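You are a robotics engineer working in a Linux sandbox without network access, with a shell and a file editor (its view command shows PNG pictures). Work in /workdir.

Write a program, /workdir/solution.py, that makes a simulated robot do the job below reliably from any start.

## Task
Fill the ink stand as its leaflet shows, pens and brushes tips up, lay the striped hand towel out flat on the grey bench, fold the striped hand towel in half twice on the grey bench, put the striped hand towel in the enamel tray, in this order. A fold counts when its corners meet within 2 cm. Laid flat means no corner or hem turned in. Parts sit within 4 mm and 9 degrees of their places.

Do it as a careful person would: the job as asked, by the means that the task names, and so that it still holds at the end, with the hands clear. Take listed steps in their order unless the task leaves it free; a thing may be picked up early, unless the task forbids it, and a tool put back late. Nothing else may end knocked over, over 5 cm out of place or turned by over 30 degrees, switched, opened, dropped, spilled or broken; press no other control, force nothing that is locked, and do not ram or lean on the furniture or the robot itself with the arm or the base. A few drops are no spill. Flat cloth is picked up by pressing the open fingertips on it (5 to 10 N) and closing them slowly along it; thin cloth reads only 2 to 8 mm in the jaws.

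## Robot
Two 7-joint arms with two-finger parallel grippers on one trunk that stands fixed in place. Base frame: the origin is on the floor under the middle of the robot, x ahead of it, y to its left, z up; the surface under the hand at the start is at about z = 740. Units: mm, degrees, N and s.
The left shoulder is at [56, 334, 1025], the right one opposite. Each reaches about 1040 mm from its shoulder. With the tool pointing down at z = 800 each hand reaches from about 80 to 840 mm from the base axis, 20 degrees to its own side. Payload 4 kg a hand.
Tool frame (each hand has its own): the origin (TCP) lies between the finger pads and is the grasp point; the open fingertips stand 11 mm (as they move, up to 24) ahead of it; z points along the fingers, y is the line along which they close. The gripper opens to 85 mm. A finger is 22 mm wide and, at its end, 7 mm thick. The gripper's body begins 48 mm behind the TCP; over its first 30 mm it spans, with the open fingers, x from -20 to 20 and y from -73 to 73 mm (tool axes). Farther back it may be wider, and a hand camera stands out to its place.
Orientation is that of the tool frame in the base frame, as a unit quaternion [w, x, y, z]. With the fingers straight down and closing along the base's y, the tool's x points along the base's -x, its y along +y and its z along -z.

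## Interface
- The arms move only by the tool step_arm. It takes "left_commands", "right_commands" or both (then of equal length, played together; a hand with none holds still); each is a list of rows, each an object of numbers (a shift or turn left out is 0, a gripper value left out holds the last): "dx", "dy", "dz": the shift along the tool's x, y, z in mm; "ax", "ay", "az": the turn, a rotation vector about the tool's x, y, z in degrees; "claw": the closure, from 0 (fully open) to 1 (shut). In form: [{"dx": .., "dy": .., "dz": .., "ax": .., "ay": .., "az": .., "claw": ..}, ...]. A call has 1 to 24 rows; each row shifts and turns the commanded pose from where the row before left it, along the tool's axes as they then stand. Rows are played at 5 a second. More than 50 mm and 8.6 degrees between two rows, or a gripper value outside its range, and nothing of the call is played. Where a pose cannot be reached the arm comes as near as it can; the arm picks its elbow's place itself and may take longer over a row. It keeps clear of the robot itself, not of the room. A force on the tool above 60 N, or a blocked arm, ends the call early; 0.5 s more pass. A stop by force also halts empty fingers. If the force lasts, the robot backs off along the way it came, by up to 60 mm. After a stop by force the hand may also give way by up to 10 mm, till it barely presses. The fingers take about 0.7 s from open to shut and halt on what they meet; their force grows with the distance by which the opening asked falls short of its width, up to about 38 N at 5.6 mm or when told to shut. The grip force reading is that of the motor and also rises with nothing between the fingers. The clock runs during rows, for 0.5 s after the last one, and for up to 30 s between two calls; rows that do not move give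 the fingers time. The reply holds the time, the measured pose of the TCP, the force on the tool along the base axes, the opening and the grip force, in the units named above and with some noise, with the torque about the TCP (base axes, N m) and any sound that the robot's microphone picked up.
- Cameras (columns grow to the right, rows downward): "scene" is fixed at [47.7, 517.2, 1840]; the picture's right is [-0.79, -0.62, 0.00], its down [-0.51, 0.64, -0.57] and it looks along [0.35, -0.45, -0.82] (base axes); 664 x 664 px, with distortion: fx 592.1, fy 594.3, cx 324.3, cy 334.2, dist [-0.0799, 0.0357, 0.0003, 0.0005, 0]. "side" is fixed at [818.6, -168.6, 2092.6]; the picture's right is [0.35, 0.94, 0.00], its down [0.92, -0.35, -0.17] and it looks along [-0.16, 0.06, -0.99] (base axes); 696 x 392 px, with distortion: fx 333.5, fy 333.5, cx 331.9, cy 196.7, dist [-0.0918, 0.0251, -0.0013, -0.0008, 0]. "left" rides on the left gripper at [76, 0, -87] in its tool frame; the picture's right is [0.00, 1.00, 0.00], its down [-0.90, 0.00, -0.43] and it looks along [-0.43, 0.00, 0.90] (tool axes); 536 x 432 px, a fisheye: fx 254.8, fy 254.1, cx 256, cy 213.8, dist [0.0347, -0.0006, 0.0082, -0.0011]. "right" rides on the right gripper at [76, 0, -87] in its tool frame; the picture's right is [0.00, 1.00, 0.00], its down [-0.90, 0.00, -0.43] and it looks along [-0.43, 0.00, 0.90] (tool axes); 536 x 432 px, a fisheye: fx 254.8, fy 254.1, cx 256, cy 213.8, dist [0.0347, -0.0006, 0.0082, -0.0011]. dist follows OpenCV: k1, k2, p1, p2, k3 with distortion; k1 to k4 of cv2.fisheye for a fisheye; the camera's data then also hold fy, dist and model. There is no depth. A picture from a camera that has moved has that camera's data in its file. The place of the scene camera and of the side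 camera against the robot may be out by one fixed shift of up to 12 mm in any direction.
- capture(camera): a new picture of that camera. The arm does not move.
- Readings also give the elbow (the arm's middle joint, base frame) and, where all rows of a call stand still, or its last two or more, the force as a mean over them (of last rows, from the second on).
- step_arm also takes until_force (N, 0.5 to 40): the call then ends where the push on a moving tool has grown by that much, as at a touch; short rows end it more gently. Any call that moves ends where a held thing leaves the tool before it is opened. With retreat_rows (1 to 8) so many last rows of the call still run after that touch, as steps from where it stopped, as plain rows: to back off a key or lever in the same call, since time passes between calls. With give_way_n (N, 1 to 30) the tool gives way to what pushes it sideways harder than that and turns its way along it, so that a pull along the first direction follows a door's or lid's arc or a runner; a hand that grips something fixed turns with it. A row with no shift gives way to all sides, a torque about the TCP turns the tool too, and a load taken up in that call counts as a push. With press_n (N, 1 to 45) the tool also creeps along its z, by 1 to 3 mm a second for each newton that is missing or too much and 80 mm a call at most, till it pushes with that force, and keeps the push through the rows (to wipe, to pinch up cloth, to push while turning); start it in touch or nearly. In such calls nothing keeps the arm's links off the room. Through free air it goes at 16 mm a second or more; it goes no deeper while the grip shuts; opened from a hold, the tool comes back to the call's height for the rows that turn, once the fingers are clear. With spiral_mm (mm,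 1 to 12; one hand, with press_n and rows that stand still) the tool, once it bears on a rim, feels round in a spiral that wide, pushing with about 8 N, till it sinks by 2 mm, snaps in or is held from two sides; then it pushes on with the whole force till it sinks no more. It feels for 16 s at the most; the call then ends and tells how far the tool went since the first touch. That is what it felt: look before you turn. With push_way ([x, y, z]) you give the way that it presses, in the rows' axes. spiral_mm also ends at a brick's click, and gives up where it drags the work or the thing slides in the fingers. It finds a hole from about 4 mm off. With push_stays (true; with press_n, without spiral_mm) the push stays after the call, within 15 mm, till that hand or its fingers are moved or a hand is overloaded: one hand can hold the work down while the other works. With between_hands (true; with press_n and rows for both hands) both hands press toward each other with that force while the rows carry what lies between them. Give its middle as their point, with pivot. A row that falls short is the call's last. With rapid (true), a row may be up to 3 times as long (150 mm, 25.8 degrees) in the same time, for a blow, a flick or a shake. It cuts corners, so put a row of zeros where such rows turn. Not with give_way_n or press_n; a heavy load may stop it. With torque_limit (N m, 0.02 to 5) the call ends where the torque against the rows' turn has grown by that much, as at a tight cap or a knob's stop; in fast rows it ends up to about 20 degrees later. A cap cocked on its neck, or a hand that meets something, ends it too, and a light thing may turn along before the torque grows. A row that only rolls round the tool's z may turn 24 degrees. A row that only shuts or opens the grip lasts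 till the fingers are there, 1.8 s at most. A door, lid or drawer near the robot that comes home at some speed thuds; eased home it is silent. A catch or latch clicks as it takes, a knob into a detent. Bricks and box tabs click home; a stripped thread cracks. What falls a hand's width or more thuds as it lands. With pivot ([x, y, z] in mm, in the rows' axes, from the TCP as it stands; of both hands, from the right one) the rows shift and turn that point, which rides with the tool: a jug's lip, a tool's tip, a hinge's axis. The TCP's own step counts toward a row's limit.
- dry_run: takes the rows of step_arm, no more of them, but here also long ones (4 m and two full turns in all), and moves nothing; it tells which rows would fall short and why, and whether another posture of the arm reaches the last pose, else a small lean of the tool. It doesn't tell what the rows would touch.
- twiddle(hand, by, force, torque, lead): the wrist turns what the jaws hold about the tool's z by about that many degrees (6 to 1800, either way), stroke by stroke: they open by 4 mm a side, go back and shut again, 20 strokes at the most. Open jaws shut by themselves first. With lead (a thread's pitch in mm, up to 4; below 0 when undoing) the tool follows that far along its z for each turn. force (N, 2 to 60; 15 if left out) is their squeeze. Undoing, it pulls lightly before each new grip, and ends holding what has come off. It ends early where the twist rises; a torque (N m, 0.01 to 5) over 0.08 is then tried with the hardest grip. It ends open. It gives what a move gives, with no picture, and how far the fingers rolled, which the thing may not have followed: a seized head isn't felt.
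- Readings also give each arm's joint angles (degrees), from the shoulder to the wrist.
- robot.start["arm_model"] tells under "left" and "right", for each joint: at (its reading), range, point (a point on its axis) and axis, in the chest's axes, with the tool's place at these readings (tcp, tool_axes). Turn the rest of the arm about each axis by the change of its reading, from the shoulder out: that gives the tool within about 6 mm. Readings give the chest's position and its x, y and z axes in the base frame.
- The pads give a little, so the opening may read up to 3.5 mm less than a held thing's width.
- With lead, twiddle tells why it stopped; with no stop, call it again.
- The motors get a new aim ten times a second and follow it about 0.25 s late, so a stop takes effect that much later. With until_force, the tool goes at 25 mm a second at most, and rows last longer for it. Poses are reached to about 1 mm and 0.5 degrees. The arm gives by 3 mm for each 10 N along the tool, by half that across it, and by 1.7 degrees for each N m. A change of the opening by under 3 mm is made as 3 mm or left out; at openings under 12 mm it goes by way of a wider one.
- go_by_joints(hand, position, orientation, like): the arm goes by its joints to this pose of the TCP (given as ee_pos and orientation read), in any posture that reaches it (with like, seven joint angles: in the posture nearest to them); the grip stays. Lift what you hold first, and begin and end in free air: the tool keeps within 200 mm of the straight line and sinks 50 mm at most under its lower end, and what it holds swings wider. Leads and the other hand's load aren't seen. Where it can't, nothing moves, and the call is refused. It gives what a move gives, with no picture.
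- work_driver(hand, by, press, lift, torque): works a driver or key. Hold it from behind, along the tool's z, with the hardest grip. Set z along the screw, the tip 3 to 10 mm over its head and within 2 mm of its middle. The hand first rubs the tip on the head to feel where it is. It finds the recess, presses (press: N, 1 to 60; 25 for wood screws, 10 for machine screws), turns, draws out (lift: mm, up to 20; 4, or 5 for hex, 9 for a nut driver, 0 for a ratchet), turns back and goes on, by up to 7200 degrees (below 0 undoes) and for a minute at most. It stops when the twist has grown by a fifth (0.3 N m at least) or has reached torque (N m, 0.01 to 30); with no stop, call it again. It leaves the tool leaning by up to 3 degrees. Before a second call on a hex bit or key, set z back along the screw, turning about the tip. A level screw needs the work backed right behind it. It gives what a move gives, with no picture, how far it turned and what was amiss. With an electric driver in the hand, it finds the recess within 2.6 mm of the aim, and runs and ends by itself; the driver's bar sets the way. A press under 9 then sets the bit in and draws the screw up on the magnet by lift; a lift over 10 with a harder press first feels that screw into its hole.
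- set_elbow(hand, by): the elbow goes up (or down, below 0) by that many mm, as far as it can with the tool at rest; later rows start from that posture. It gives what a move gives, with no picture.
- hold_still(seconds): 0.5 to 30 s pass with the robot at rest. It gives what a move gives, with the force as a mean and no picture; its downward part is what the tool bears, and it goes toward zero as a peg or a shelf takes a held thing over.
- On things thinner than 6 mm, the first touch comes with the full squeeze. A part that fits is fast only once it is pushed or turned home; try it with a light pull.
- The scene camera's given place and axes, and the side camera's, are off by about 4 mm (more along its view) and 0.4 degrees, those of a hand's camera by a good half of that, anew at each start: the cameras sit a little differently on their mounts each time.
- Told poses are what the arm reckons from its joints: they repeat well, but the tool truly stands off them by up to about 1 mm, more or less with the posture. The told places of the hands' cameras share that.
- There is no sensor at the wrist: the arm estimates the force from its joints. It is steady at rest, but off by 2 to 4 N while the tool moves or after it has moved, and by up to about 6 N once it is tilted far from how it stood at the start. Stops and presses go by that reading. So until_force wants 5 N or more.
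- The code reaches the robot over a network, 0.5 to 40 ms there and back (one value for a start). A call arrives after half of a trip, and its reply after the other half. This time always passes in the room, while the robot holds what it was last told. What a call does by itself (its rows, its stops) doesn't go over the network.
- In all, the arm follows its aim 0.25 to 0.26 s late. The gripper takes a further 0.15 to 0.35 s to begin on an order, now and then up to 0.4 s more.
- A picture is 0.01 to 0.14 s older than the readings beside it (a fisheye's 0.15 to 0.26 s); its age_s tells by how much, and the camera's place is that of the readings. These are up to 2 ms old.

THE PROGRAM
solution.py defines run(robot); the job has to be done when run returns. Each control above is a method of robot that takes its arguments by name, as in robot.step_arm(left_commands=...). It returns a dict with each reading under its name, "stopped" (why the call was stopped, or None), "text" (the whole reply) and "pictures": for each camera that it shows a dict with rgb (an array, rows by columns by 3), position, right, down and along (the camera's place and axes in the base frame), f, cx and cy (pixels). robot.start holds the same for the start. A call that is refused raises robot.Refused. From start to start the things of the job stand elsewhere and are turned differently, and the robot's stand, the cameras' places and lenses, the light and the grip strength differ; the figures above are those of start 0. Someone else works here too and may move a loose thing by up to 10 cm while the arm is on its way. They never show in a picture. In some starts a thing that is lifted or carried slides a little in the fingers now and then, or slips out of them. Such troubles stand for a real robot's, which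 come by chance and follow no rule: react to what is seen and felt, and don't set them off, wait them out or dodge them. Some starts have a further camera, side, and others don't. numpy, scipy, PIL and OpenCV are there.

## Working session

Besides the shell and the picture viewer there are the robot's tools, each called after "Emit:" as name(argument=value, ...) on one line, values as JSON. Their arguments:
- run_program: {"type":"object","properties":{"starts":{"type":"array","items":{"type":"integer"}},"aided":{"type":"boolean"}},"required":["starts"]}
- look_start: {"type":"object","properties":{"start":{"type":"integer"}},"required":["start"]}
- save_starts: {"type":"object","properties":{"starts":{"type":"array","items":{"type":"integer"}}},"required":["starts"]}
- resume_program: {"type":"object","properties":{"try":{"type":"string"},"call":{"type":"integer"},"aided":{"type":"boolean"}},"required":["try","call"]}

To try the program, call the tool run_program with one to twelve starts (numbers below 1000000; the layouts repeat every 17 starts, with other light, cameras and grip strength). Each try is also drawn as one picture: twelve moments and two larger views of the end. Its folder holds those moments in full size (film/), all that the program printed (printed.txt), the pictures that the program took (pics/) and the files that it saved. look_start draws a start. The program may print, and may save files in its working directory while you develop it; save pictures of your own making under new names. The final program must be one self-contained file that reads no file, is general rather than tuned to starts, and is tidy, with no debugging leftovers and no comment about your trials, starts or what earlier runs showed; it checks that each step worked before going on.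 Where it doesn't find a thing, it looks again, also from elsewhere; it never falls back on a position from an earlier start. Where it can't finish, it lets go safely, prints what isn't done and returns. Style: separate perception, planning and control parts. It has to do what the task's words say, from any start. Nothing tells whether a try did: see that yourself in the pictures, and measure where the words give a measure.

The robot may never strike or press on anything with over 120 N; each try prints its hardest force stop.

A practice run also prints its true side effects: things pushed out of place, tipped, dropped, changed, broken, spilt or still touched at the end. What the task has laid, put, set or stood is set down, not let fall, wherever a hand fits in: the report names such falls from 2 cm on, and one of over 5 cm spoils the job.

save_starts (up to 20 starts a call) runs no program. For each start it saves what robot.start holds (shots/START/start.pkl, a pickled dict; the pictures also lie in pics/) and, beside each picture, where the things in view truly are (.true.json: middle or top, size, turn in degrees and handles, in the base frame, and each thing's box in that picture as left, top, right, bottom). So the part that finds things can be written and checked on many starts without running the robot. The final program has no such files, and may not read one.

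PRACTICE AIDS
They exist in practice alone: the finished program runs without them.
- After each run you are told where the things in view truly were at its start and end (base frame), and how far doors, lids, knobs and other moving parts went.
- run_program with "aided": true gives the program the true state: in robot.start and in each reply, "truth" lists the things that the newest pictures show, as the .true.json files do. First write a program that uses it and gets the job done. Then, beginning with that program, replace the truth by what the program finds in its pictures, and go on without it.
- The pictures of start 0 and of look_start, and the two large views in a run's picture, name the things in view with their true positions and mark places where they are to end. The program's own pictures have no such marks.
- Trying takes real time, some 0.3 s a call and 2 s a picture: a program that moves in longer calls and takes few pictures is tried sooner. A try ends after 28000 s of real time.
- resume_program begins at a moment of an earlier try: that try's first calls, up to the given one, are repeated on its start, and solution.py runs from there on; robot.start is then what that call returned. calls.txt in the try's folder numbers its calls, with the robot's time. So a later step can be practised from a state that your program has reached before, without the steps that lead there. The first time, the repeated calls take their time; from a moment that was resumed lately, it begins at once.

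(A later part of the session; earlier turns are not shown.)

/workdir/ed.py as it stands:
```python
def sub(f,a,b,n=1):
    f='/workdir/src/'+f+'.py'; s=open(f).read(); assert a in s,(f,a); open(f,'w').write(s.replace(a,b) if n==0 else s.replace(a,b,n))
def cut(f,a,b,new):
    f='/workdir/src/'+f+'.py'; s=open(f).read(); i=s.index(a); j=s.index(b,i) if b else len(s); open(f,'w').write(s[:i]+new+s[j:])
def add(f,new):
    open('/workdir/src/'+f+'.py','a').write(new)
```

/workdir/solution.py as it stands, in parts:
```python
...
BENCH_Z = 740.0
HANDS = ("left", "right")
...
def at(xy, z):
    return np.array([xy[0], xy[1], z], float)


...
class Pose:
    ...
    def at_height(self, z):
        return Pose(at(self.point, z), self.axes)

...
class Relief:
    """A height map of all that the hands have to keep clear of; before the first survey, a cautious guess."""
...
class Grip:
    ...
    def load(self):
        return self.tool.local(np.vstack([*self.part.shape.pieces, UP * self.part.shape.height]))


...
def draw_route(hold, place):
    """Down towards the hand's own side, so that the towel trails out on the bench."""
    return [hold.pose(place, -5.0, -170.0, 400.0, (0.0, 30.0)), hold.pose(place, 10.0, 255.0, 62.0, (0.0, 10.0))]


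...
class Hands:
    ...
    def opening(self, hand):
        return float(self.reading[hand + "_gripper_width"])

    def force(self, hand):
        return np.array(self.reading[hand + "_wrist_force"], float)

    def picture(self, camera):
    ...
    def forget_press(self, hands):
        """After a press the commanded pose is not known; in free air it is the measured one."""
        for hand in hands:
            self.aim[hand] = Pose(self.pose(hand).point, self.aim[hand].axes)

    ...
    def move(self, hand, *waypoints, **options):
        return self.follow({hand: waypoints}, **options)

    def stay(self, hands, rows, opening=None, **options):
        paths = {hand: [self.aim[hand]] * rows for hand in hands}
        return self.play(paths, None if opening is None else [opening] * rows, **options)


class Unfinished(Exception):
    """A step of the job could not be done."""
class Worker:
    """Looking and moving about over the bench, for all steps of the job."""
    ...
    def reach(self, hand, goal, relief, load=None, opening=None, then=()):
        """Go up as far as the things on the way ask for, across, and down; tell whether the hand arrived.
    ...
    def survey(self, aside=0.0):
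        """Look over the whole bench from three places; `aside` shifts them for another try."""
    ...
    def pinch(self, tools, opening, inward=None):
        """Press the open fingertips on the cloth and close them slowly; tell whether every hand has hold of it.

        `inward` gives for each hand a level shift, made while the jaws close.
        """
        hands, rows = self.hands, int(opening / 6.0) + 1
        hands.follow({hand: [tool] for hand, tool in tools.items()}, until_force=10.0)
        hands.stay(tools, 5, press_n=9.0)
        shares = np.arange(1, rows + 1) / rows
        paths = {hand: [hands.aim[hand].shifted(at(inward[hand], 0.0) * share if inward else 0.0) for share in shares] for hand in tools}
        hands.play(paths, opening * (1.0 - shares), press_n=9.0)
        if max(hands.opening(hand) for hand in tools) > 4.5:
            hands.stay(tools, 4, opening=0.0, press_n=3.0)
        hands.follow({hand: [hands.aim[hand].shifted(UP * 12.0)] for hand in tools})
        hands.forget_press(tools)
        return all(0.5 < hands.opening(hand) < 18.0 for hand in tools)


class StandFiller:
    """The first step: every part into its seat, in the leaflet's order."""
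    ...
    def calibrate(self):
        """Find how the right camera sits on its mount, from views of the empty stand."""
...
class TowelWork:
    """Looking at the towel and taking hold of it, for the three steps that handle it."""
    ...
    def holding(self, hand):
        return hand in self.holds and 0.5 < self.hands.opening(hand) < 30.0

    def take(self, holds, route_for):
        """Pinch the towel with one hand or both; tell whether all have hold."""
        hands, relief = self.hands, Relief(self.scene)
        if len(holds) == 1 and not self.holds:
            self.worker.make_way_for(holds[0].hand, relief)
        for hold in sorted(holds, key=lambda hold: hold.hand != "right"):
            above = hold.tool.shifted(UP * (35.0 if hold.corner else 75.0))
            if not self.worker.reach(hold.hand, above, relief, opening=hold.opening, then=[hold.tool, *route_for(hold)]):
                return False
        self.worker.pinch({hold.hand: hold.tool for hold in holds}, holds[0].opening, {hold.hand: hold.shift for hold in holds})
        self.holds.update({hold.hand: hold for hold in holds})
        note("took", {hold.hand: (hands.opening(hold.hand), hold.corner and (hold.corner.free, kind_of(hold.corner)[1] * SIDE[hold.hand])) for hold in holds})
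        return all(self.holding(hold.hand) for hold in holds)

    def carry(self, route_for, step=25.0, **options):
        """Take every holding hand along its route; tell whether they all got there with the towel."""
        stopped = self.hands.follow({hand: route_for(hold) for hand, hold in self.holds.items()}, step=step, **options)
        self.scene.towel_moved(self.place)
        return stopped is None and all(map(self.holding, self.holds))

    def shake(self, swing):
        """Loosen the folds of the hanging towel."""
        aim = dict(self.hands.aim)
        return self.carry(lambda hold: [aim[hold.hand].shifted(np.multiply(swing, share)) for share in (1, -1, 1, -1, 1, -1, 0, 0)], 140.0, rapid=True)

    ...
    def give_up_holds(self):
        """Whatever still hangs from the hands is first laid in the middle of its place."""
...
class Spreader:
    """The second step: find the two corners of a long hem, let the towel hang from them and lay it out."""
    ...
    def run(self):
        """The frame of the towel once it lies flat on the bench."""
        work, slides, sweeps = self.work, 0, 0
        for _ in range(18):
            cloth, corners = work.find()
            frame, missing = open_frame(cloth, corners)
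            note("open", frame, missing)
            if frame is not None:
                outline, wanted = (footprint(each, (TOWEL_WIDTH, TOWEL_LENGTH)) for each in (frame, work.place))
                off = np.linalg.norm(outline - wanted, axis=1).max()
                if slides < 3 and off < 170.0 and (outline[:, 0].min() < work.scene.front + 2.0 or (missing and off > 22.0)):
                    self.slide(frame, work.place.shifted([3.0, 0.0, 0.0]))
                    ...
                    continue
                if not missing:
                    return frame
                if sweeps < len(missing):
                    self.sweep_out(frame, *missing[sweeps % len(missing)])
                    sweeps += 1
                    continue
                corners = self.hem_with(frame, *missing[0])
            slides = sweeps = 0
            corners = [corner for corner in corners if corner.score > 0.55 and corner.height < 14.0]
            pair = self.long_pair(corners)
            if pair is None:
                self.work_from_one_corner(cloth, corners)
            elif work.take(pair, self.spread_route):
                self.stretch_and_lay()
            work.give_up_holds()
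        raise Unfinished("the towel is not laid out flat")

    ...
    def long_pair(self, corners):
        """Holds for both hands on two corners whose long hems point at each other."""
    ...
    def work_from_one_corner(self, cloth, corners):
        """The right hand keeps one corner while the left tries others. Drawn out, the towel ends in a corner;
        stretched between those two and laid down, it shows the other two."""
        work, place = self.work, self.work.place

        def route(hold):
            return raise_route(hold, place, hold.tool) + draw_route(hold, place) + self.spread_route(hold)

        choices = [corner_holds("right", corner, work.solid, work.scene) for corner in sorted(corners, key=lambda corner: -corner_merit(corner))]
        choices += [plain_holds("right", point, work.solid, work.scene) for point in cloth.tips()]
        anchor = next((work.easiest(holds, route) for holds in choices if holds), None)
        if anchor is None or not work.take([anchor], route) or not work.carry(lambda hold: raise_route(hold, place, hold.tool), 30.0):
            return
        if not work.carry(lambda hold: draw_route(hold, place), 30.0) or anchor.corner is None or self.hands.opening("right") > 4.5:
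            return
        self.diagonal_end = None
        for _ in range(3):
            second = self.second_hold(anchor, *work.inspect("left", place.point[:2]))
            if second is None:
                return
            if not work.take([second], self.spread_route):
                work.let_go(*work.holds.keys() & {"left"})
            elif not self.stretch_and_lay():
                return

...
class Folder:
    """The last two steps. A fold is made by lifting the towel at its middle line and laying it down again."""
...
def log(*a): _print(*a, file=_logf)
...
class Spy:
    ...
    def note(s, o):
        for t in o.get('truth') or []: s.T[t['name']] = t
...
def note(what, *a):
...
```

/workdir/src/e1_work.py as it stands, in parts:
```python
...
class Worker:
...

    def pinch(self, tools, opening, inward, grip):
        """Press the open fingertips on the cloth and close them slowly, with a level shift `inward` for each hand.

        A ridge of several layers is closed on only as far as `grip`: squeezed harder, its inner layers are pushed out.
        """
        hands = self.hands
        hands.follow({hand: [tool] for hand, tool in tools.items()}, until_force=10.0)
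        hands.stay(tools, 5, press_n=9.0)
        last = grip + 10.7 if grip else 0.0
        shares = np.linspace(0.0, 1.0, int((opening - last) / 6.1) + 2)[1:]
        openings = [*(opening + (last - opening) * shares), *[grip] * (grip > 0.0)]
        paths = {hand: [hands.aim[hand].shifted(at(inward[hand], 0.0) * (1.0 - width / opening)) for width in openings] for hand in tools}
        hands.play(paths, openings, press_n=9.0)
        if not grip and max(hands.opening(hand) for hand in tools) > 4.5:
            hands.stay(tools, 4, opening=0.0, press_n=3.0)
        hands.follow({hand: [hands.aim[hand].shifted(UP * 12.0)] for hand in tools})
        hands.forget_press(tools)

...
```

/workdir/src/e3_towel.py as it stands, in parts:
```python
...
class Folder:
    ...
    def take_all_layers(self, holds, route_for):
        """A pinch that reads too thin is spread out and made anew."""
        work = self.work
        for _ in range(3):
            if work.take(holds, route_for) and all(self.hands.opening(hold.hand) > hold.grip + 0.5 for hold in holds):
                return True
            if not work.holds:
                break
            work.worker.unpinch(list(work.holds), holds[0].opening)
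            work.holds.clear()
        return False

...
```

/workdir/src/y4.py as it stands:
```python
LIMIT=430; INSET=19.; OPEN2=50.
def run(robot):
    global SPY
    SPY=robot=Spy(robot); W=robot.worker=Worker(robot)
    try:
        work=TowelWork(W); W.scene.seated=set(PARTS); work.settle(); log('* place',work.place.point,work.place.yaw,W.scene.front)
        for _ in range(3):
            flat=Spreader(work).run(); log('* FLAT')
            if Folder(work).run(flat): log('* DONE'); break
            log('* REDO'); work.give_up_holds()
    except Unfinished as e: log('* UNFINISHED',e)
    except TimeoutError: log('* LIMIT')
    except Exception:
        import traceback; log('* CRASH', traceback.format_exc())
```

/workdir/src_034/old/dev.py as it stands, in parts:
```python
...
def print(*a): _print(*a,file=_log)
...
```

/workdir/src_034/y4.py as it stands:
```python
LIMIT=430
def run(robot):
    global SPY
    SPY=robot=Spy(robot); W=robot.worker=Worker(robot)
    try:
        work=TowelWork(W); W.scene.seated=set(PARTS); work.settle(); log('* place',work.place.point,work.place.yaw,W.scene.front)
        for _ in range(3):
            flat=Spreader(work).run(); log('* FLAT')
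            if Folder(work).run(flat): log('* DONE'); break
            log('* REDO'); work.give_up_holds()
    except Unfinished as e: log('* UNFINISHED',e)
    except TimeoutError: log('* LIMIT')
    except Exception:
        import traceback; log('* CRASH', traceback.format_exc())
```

```bash
cd /workdir && cat src/e2_stand.py src/y2.py
```

```text
class StandFiller:
    """The first step: every part into its seat, in the leaflet's order."""

    def __init__(self, worker):
        self.worker, self.hands = worker, worker.hands
        self.calibrated = False

    @property
    def scene(self):
        return self.worker.scene

    def run(self):
        for attempt in range(4):
            if self.scene.stand is None and attempt:
                self.worker.survey(aside=40.0 * (-1) ** attempt)
            elif towel_in_the_way(self.scene):
                self.move_towel_aside()
        if self.scene.stand is None:
            raise Unfinished("the ink stand was not found")
        self.calibrate()
        for _ in range(3):
            for part in PARTS:
                if part not in self.scene.seated:
                    self.seat(part)
            if self.check():
                return
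        raise Unfinished("not in the ink stand: " + ", ".join(part.name for part in PARTS if part not in self.scene.seated))

    def move_towel_aside(self):
        worker, hands, scene = self.worker, self.hands, self.scene
        relief, (place, along) = Relief(scene), towel_siding(scene)
        for handle in towel_handles(scene):
            facings = [heading(at(handle, 0.0) - shoulder("right")) + turned for turned in (0.0, 45.0, -45.0, 90.0, -90.0)]
            tools = [Pose(at(handle, BENCH_Z + 28.0), tool_axes(facing)) for facing in facings]
            solid = Relief(scene, towel=False)
            tool = max(tools, key=lambda tool: min(4.0, solid.clearance(tool, hand_points(45.0))))
            if not (reachable("right", tool) and worker.travel("right", tool.at_height(BENCH_Z + 115.0), relief, opening=40.0)):
                continue
            hands.move("right", tool.at_height(BENCH_Z + 45.0), until_force=8.0)
            if hands.pose("right").point[2] < BENCH_Z + 56.0 and worker.pinch({"right": tool}, 40.0):
                high = BENCH_Z + 430.0
                over = Pose(at(place - along * 15.0, high), tool_axes(heading(at(place, 0.0) - shoulder("right"))))
                if hands.move("right", tool.at_height(high), over, step=25.0) is None:
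                    hands.move("right", over.at_height(BENCH_Z + 200.0), Pose(at(place + along * 35.0, BENCH_Z + 55.0), over.axes), step=25.0)
                break
            hands.move("right", tool.at_height(BENCH_Z + 115.0), opening=40.0)
        hands.stay(["right"], 2, opening=55.0)
        worker.survey()

    def find_stand_in(self, view):
        """Fit the stand in one view, from where it was or else from where its colour shows."""
        rough = find_stand(Plan.around([view], self.scene.stand.point, 260.0, STAND_TOP, 2.0))
        fits = [fit_stand([view], start) for start in (self.scene.stand, rough) if start is not None]
        stand, _, agreeing = max(fits, key=lambda fit: fit[2])
        return stand if agreeing > 0.22 else None

    def look_at_stand(self, load=None):
        """Update the stand's frame from a close look; return that view, or None."""
        for higher in (0.0, 90.0, 40.0):
            stand = self.scene.stand
            view = self.worker.look_down("right", stand.point, 215.0 + higher, Relief(self.scene), facing=stand.yaw, load=load)
            found = self.find_stand_in(view) if view else None
            if found is not None:
                self.scene.stand = found
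                if distance(found.point, stand.point) < 30.0:
                    return view
        return None

    def calibrate(self):
        """Find how the right camera sits on its mount, from views of the empty stand."""
        worker = self.worker
        for _ in range(3):
            first = self.look_at_stand()
            stand, relief = self.scene.stand, Relief(self.scene)
            views = [first] + [worker.look_down("right", stand.place(shift), height, relief, facing=stand.yaw + turned)
                               for shift, height, turned in (((-10, 0, 0), 215.0, 90.0), ((-20, 0, 0), 300.0, 0.0), ((-15, -20, 0), 230.0, -75.0))]
            stand, error, agreeing = fit_stand([view for view in views if view is not None], stand, calibrate=True)
            note("calibrate", stand, error, agreeing)
            if agreeing > 0.3:
                self.scene.stand, worker.mount_error["right"] = stand, error
                return

    def examine(self, part, spot):
        """The frame of a part near `spot`, from two close looks; None if it does not show there."""
        worker, relief = self.worker, Relief(self.scene)
        for _ in range(3):
            hand = "right" if distance(spot, shoulder("right")) < 690.0 else "left"
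            options = {"facing": 90.0, "tilts": (25.0, 10.0, 0.0)} if part.shape is PEN and hand == "right" else {}
            first = worker.look_down(hand, spot, 225.0, relief, **options)
            if first is None:
                return None
            spots = loose_spots(part, [first], self.scene, spot - 140.0, spot + 140.0)
            seen = min(spots[:2], key=lambda other: distance(other, spot), default=spot)
            if distance(seen, spot) > 35.0:
                spot = seen
                continue
            beside = Pose(first.tool.point + first.tool.axes[:, 0] * 60.0, first.tool.axes)
            if not (reachable(hand, beside) and relief.clearance(beside, hand_points(85.0)) > 15.0):
                beside = first.tool.shifted(-first.tool.axes[:, 0] * 45.0 + UP * 25.0)
            self.hands.move(hand, beside)
            frame = fit_part(part, [first, worker.look(hand)], seen)
            note("examine", part, frame)
            if frame is not None:
                self.scene.spots[part] = [frame.place(UP * min(part.shape.height / 2, PEN_SHAFT / 2))[:2]]
                return frame
            if not spots:
                return None
        return None

    def locate(self, part):
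        """Look for a part where it was; then survey again, from elsewhere, and under the towel."""
        for attempt in range(4):
            if attempt == 2 and self.scene.towel is not None:
                self.move_towel_aside()
            elif attempt:
                self.worker.survey(aside=(0.0, 45.0, -45.0)[attempt - 1])
            for spot in list(self.scene.spots.get(part, []))[:3]:
                frame = self.examine(part, spot)
                if frame is not None:
                    return frame
        return None

    def seat(self, part):
        """Take a part to its seat. One that lies badly, or is out of the right hand's reach, is first set down anew."""
        for _ in range(9):
            frame = self.locate(part)
            if frame is None:
                return
            scene, middle = self.scene, frame.place(UP * part.shape.height / 2)
            if tilt_of(frame) < 8.0 and np.linalg.norm(frame.point - scene.seat_of(part).point) < 7.0:
                scene.seated.add(part)
                return
            relief, floor = Relief(scene, without=part), scene.floor_under(middle)
            if tilt_of(frame) < 45.0 and part.shape is not PEN:
                floors = {scene.floor_under(middle + at(way(angle) * 19.0, 0.0)) for angle in range(0, 360, 45)}
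                level = len(floors) == 1 and tilt_of(frame) < 5.0
                if level and abs(frame.point[2] - floor) < 9.0:
                    frame = frame.at_height(floor)
                choices = [(standing_grips("right", part), "seat" if level else "stand"), (standing_grips("left", part), "stand")]
            else:
                frame = on_its_side(frame)
                if part.shape is PEN and abs(tilt_of(frame) - 90.0) < 3.0:
                    frame = frame.at_height(min((BENCH_Z + 6.0, BOARD_TOP + 6.0, BOARD_TOP + 15.0, frame.point[2] + 0.0),
                                                key=lambda z: abs(z - frame.point[2]) or 4.0))
                choices = [(lying_grips("right", part, frame, floor, True), "seat" if part.shape is PEN else "stand")]
                if part.shape is not PEN:
                    choices.append((lying_grips("left", part, frame, floor, True), "stand"))
                choices += [(lying_grips(hand, part, frame, floor, False), "lay") for hand in ("right", "left")]
            solid = Relief(scene, without=part, towel=False)
            plans = ((best_grip(grips, frame, heights, least), then)
                     for heights, least in ((relief, -1.0), (solid, -1.0), (solid, -30.0)) for grips, then in choices)
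            grip, then = next((plan for plan in plans if plan[0] is not None), (None, None))
            note("plan", part, grip and grip.hand, then)
            if grip is None:
                return
            if not self.pick(grip, frame, relief):
                continue
            if then == "seat" and self.insert(grip):
                scene.seated.add(part)
                return
            self.set_down(grip, lying=then == "lay" or part.shape is PEN)

    def holds(self, grip):
        """Whether the part is between the fingers as it was gripped."""
        width = grip.part.shape.width
        return width - 3.5 < self.hands.opening(grip.hand) < width + 3.5

    def pick(self, grip, frame, relief):
        hands, hand, tool = self.hands, grip.hand, grip.tool_for(frame)
        above = tool.shifted(UP * (25.0 if grip.part.shape is PEN else 42.0))
        if not self.worker.travel(hand, above, relief, opening=grip.opening, then=[tool]):
            return False
        hands.move(hand, tool, until_force=9.0)
        if hands.pose(hand).point[2] < tool.point[2] + 6.0:
            grip.tool = Pose(frame.local(hands.aim[hand].point), grip.tool.axes)
            hands.stay([hand], 3, opening=0.0)
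            if self.holds(grip):
                hands.move(hand, tool.shifted(UP * 14.0), step=14.0)
                if self.holds(grip):
                    return True
        hands.stay([hand], 2, opening=grip.opening)
        hands.move(hand, above.shifted(UP * 20.0))
        return False

    def let_go(self, grip):
        """Open a little and leave the part without brushing it."""
        hands, hand = self.hands, grip.hand
        hands.stay([hand], 3, opening=grip.part.shape.width + 13.0)
        tool = hands.aim[hand]
        upright = tilt_of(grip.part_in(tool)) < 45.0
        back = -tool.axes[:, 2] * 48.0 if upright else UP * 45.0
        hands.move(hand, tool.shifted(back), step=16.0)

    def set_down(self, grip, lying):
        """Put the held part on a bare place of the bench, by touch, as it may have slid in the fingers."""
        hands, hand, part = self.hands, grip.hand, grip.part
        relief, tried = Relief(self.scene, without=part), []
        load = np.vstack([grip.load, grip.load - hands.aim[hand].axes.T @ UP * 15.0])
        for _ in range(4):
            self.scene.spots[part] = [hands.pose(hand).point[:2]]
            if hands.opening(hand) < 2.0:
                return
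            frame = resting_place(grip, relief, hands.aim[hand].point, BENCH_Z + part.shape.width / 2, lying, tried)
            if frame is None:
                break
            tool = grip.tool_for(frame)
            tried.append(frame.place(UP * min(part.shape.height, PEN_SHAFT) / 2)[:2])
            if self.worker.travel(hand, tool.shifted(UP * 38.0), relief, load, then=[tool]) and hands.opening(hand) > 2.0:
                self.scene.spots[part] = [tried[-1]]
                break
        hands.move(hand, hands.aim[hand].at_height(BENCH_Z + 5.0), until_force=6.0)
        self.let_go(grip)

    def insert(self, grip):
        """Lower the held part into its seat; tell whether it is in."""
        hands, hand, part = self.hands, grip.hand, grip.part
        for _ in range(3):
            if not self.holds(grip) or self.look_at_stand(grip.load) is None or not self.holds(grip):
                return False
            relief = Relief(self.scene, without=part)
            frame = seating_frame(grip, self.scene, relief, hands.opening(hand))
            if frame is None:
                return False
            seated = grip.tool_for(frame)
            beside = self.scene.stand.axes[:, 1] * (17.0 if part.shape is PEN else 0.0)
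            over = seated.shifted(beside + UP * (STAND_TOP - SEAT_Z + 12.0))
            if not (self.worker.travel(hand, over, relief, grip.load, then=[seated]) and self.holds(grip)):
                return False
            sunk = self.lower_pen(grip, frame) if part.shape is PEN else self.lower_bottle(grip, seated)
            if sunk:
                self.let_go(grip)
                note("seated", part)
                return True
            hands.move(hand, hands.aim[hand].shifted(UP * 30.0), step=15.0)
            hands.forget_press([hand])
        return False

    def press_down(self, hand, force, **options):
        self.hands.stay([hand], 3, press_n=force, push_way=(self.hands.aim[hand].axes.T @ -UP).tolist(), **options)

    def lower_bottle(self, grip, seated):
        """One that lands on the rim is eased in by a spiral. One that has slid in the fingers is home higher up."""
        hands, hand = self.hands, grip.hand
        hands.move(hand, seated.shifted(-UP * 5.0), until_force=6.0)
        landed = hands.pose(hand).point[2]
        note("touch", grip.part, landed - seated.point[2])
        if self.holds(grip) and landed > seated.point[2] + 7.0:
            self.press_down(hand, 9.0, spiral_mm=5.0)
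            note("spiral", grip.part, hands.pose(hand).point[2] - seated.point[2])
        return hands.pose(hand).point[2] < max(seated.point[2] + 13.0, landed - 13.0)

    def lower_pen(self, grip, frame):
        """Stand the pen beside its hole, so that one picture shows both on one level, then shift it by what that shows."""
        hands, hand, part = self.hands, grip.hand, grip.part
        if hands.move(hand, hands.aim[hand].shifted(-UP * 20.0), until_force=6.0) is None:
            return False
        note("touch", part, STAND_TOP - grip.part_in(hands.pose(hand)).point[2])
        view = self.worker.look(hand)
        foot, hole = find_foot(view, part, grip.part_in(view.tool).point), find_hole(view, frame.point)
        note("sight", part, foot is not None and foot - grip.part_in(view.tool).point, hole is not None and hole - frame.point, float(find_hole.score))
        if foot is None or hole is None:
            return False
        on_rim = Pose(view.tool.point + hole - foot, hands.aim[hand].axes)
        hands.move(hand, hands.aim[hand].shifted(UP * 7.0), on_rim.shifted(UP * 7.0), on_rim.shifted(UP * 4.0), step=9.0)
        note("touch", part, "over")
        hands.move(hand, on_rim.shifted(-UP * 25.0), until_force=6.0)
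        note("touch", part, on_rim.point[2] - hands.pose(hand).point[2])
        if self.holds(grip) and 1.5 < on_rim.point[2] - hands.pose(hand).point[2] < 16.0:
            self.press_down(hand, 11.0)
            note("spiral", part, on_rim.point[2] - hands.pose(hand).point[2])
        return on_rim.point[2] - hands.pose(hand).point[2] > 13.0

    def check(self):
        """Look at the filled stand from its front; whatever does not show in its seat is no longer counted in."""
        scene = self.scene
        self.look_at_stand()
        view = self.worker.look_down("right", scene.stand.place([-75.0, 0.0, 0.0]), 330.0, Relief(scene), facing=scene.stand.yaw, tilts=(20.0, 10.0, 0.0))
        for part in list(scene.seated):
            if view is not None and not shows_seated(view, scene, part):
                note("not seated", part)
                scene.seated.discard(part)
                scene.spots[part] = [scene.seat_of(part).point[:2]]
        return len(scene.seated) == len(PARTS)


def run(robot):
    global SPY
    SPY=robot=Spy(robot); W=robot.worker=Worker(robot)
    W.survey()
    try: StandFiller(W).run(); log('* DONE')
    except Unfinished as e: log('* UNFINISHED',e)
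    except Exception:
        import traceback; log('* CRASH', traceback.format_exc()); return
    W.survey()
```

```bash
cd /workdir && python - <<'E'
from ed import *
sub('e1_work',"    def pinch(self, tools, opening, inward, grip):","    def pinch(self, tools, opening, inward=None, grip=0.0):")
sub('e1_work','''with a level shift `inward` for each hand.

        A ridge of several layers is closed on only as far as `grip`: squeezed harder, its inner layers are pushed out.
''','''with a level shift `inward` for each hand; tell whether all hold it.

        A ridge of several layers is closed on only as far as `grip`: squeezed harder, its inner layers are pushed out.
''')
sub('e1_work',"at(inward[hand], 0.0) * (1.0 - width / opening))","at(inward[hand], 0.0) * (1.0 - width / opening) if inward else 0.0)")
sub('e1_work','''        hands.forget_press(tools)

    def unpinch''','''        hands.forget_press(tools)
        return all(grip + 0.5 < hands.opening(hand) < 30.0 for hand in tools)

    def unpinch''')
sub('e3_towel',"        self.worker.pinch({hold.hand","        held = self.worker.pinch({hold.hand")
sub('e3_towel',"        return all(self.holding(hold.hand) for hold in holds)\n","        return held\n")
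sub('e3_towel',"            if work.take(holds, route_for) and all(self.hands.opening(hold.hand) > hold.grip + 0.5 for hold in holds):","            if work.take(holds, route_for):")
sub('e2_stand',"        self.calibrated = False\n","")
sub('e2_stand','''        self.calibrate()
        for _ in range(3):''','''        self.calibrate()
        self.fill()

    def fill(self):
        """Seat what is not yet in its seat, till a look shows all parts there."""
        for _ in range(3):''')
# spreader: vary the approach after a round that led nowhere
sub('e3_towel','''        work, slides, sweeps = self.work, 0, 0
        for _ in range(18):''','''        work, slides, sweeps, setbacks = self.work, 0, 0, 0
        for _ in range(24):''')
sub('e3_towel','''            slides = sweeps = 0
            corners = [corner for corner in corners if corner.score > 0.55 and corner.height < 14.0]
            pair = self.long_pair(corners)
''','''            slides = sweeps = 0
            setbacks += frame is None
            corners = [corner for corner in corners if corner.score > 0.55 and corner.height < 14.0 and (frame is not None or setbacks % 4)]
            pair = self.long_pair(corners) if frame is not None or setbacks % 2 else None
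''')
sub('e3_towel','''        if not work.carry(lambda hold: draw_route(hold, place), 30.0) or anchor''','''        if not work.shake([0.0, 45.0, 40.0]) or not work.carry(lambda hold: draw_route(hold, place), 30.0) or anchor''')
add('e1_work','''
    def stand_back(self):
        """Leave both hands open and clear of everything; what one still holds is first lowered till it rests."""
        hands = self.hands
        for hand in HANDS:
            if 0.5 < hands.opening(hand) < 45.0 and hands.grip_force(hand) > 2.5:
                hands.move(hand, hands.aim[hand].at_height(BENCH_Z + 20.0), until_force=6.0)
                hands.stay([hand], 3, opening=hands.opening(hand) + 15.0)
        for hand in HANDS:
            self.reach(hand, self.PARKED[hand], Relief(self.scene))
''')
sub('d_hands','''    def force(self, hand):
        return np.array(self.reading[hand + "_wrist_force"], float)
''','''    def grip_force(self, hand):
        return float(self.reading[hand + "_grasp_force"])
''')
open('src/e4_job.py','w').write('''

def put_towel_away(worker):
    """Lay the towel out, fold it and put it in the tray. After a fold that went wrong it is laid out anew."""
    work = TowelWork(worker)
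    for _ in range(5):
        if Folder(work).run(Spreader(work).run()):
            return
        note("again")
        work.give_up_holds()
    raise Unfinished("the towel does not lie folded in the tray")


def run(robot):
    worker = Worker(robot)
    filler = StandFiller(worker)
    steps = [("fill the ink stand", filler.run),
             ("lay out the towel, fold it twice and put it in the tray", lambda: put_towel_away(worker)),
             ("see that the ink stand is still filled", filler.fill)]
    try:
        worker.survey()
        while steps:
            steps[0][1]()
            del steps[0]
    except (Unfinished, robot.Refused) as trouble:
        print(f"Stopped, {trouble}. Not done: " + "; ".join(name for name, _ in steps) + ".")
    worker.stand_back()
''')
open('src/y6.py','w').write('''LIMIT=1150
def run(robot):
    global SPY
    SPY=robot=Spy(robot); W=robot.worker=Worker(robot); filler=StandFiller(W); W.survey()
    for name,step in (('STAND',filler.run),('TOWEL',lambda:put_towel_away(W)),('CHECK',filler.fill),('PARK',W.stand_back)):
        try: step(); log('*',name,'DONE t%.0f'%SPY.last['t'])
        except Unfinished as e: log('*',name,'UNFINISHED',e)
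        except TimeoutError: log('* LIMIT'); break
        except Exception:
            import traceback; log('* CRASH', traceback.format_exc())
''')
E
grep -n "\.force(" src/*.py; cat mk.sh; sed -i 's/^LIMIT=430; INSET=19.; OPEN2=50./LIMIT=430/' src/y4.py; ./mk.sh z_log y6; python -c "import ast;ast.parse(open('solution.py').read())"; grep -n "^def \|^class " solution.py | awk '{print $2}' | cut -d'(' -f1 | sort | uniq -d; python - <<'E'
import json
for s in range(17):
    T={t['name']:t for t in json.load(open(f'/workdir/shots/{s}/pics/000_scene.true.json'))['things']}
    print(s,T['grey bench']['top'][:2],T['enamel tray']['centre'][:2],T['enamel tray']['yaw'],T['ink stand']['centre'][:2],T['ink stand']['yaw'])
E
```

```text
#!/bin/bash
cd /workdir; o="src/a_head.py $(ls src/[bc][0-9]*.py) src/d_hands.py $(ls src/e[0-9]*.py)"; for f in "$@"; do o="$o src/$f.py"; done; cat $o > solution.py; python3 -m py_compile solution.py
run
0 [636.0, -66.0] [411.0, -347.0] -81.0 [611.0, -91.0] -88.0
1 [586.0, -166.0] [360.0, -486.0] -107.0 [559.0, -173.0] -97.0
2 [586.0, -116.0] [396.0, -401.0] -91.0 [582.0, -105.0] -89.0
3 [586.0, -116.0] [356.0, -422.0] -91.0 [569.0, -115.0] -81.0
4 [636.0, -116.0] [410.0, -418.0] -106.0 [629.0, -116.0] -87.0
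5 [586.0, -116.0] [364.0, -427.0] -93.0 [595.0, -133.0] -91.0
6 [586.0, -116.0] [385.0, -402.0] -105.0 [588.0, -126.0] -93.0
7 [586.0, -216.0] [376.0, -530.0] -92.0 [574.0, -222.0] -86.0
8 [686.0, -116.0] [465.0, -421.0] -87.0 [689.0, -97.0] -109.0
9 [586.0, -216.0] [384.0, -496.0] -101.0 [560.0, -227.0] -87.0
10 [586.0, -116.0] [401.0, -427.0] -98.0 [568.0, -124.0] -103.0
11 [586.0, -116.0] [357.0, -412.0] -80.0 [573.0, -140.0] -103.0
12 [636.0, -166.0] [419.0, -461.0] -103.0 [623.0, -165.0] -69.0Traceback (most recent call last):
  File "<stdin>", line 4, in <module>
KeyError: 'enamel tray'
```

```bash
cd /workdir && python - <<'E'
from ed import *
sub('e3_towel',"work, slides, sweeps, setbacks = self.work, 0, 0, 0","work, slides, sweeps, setbacks, pair = self.work, 0, 0, 0, None")
sub('e3_towel',"if frame is not None or setbacks % 2 else None","if frame is not None or pair is None else None")
E
sed -i 's/LIMIT=1150/LIMIT=1000/' src/y6.py; ./mk.sh z_log y6
```

```text
(no output)
```

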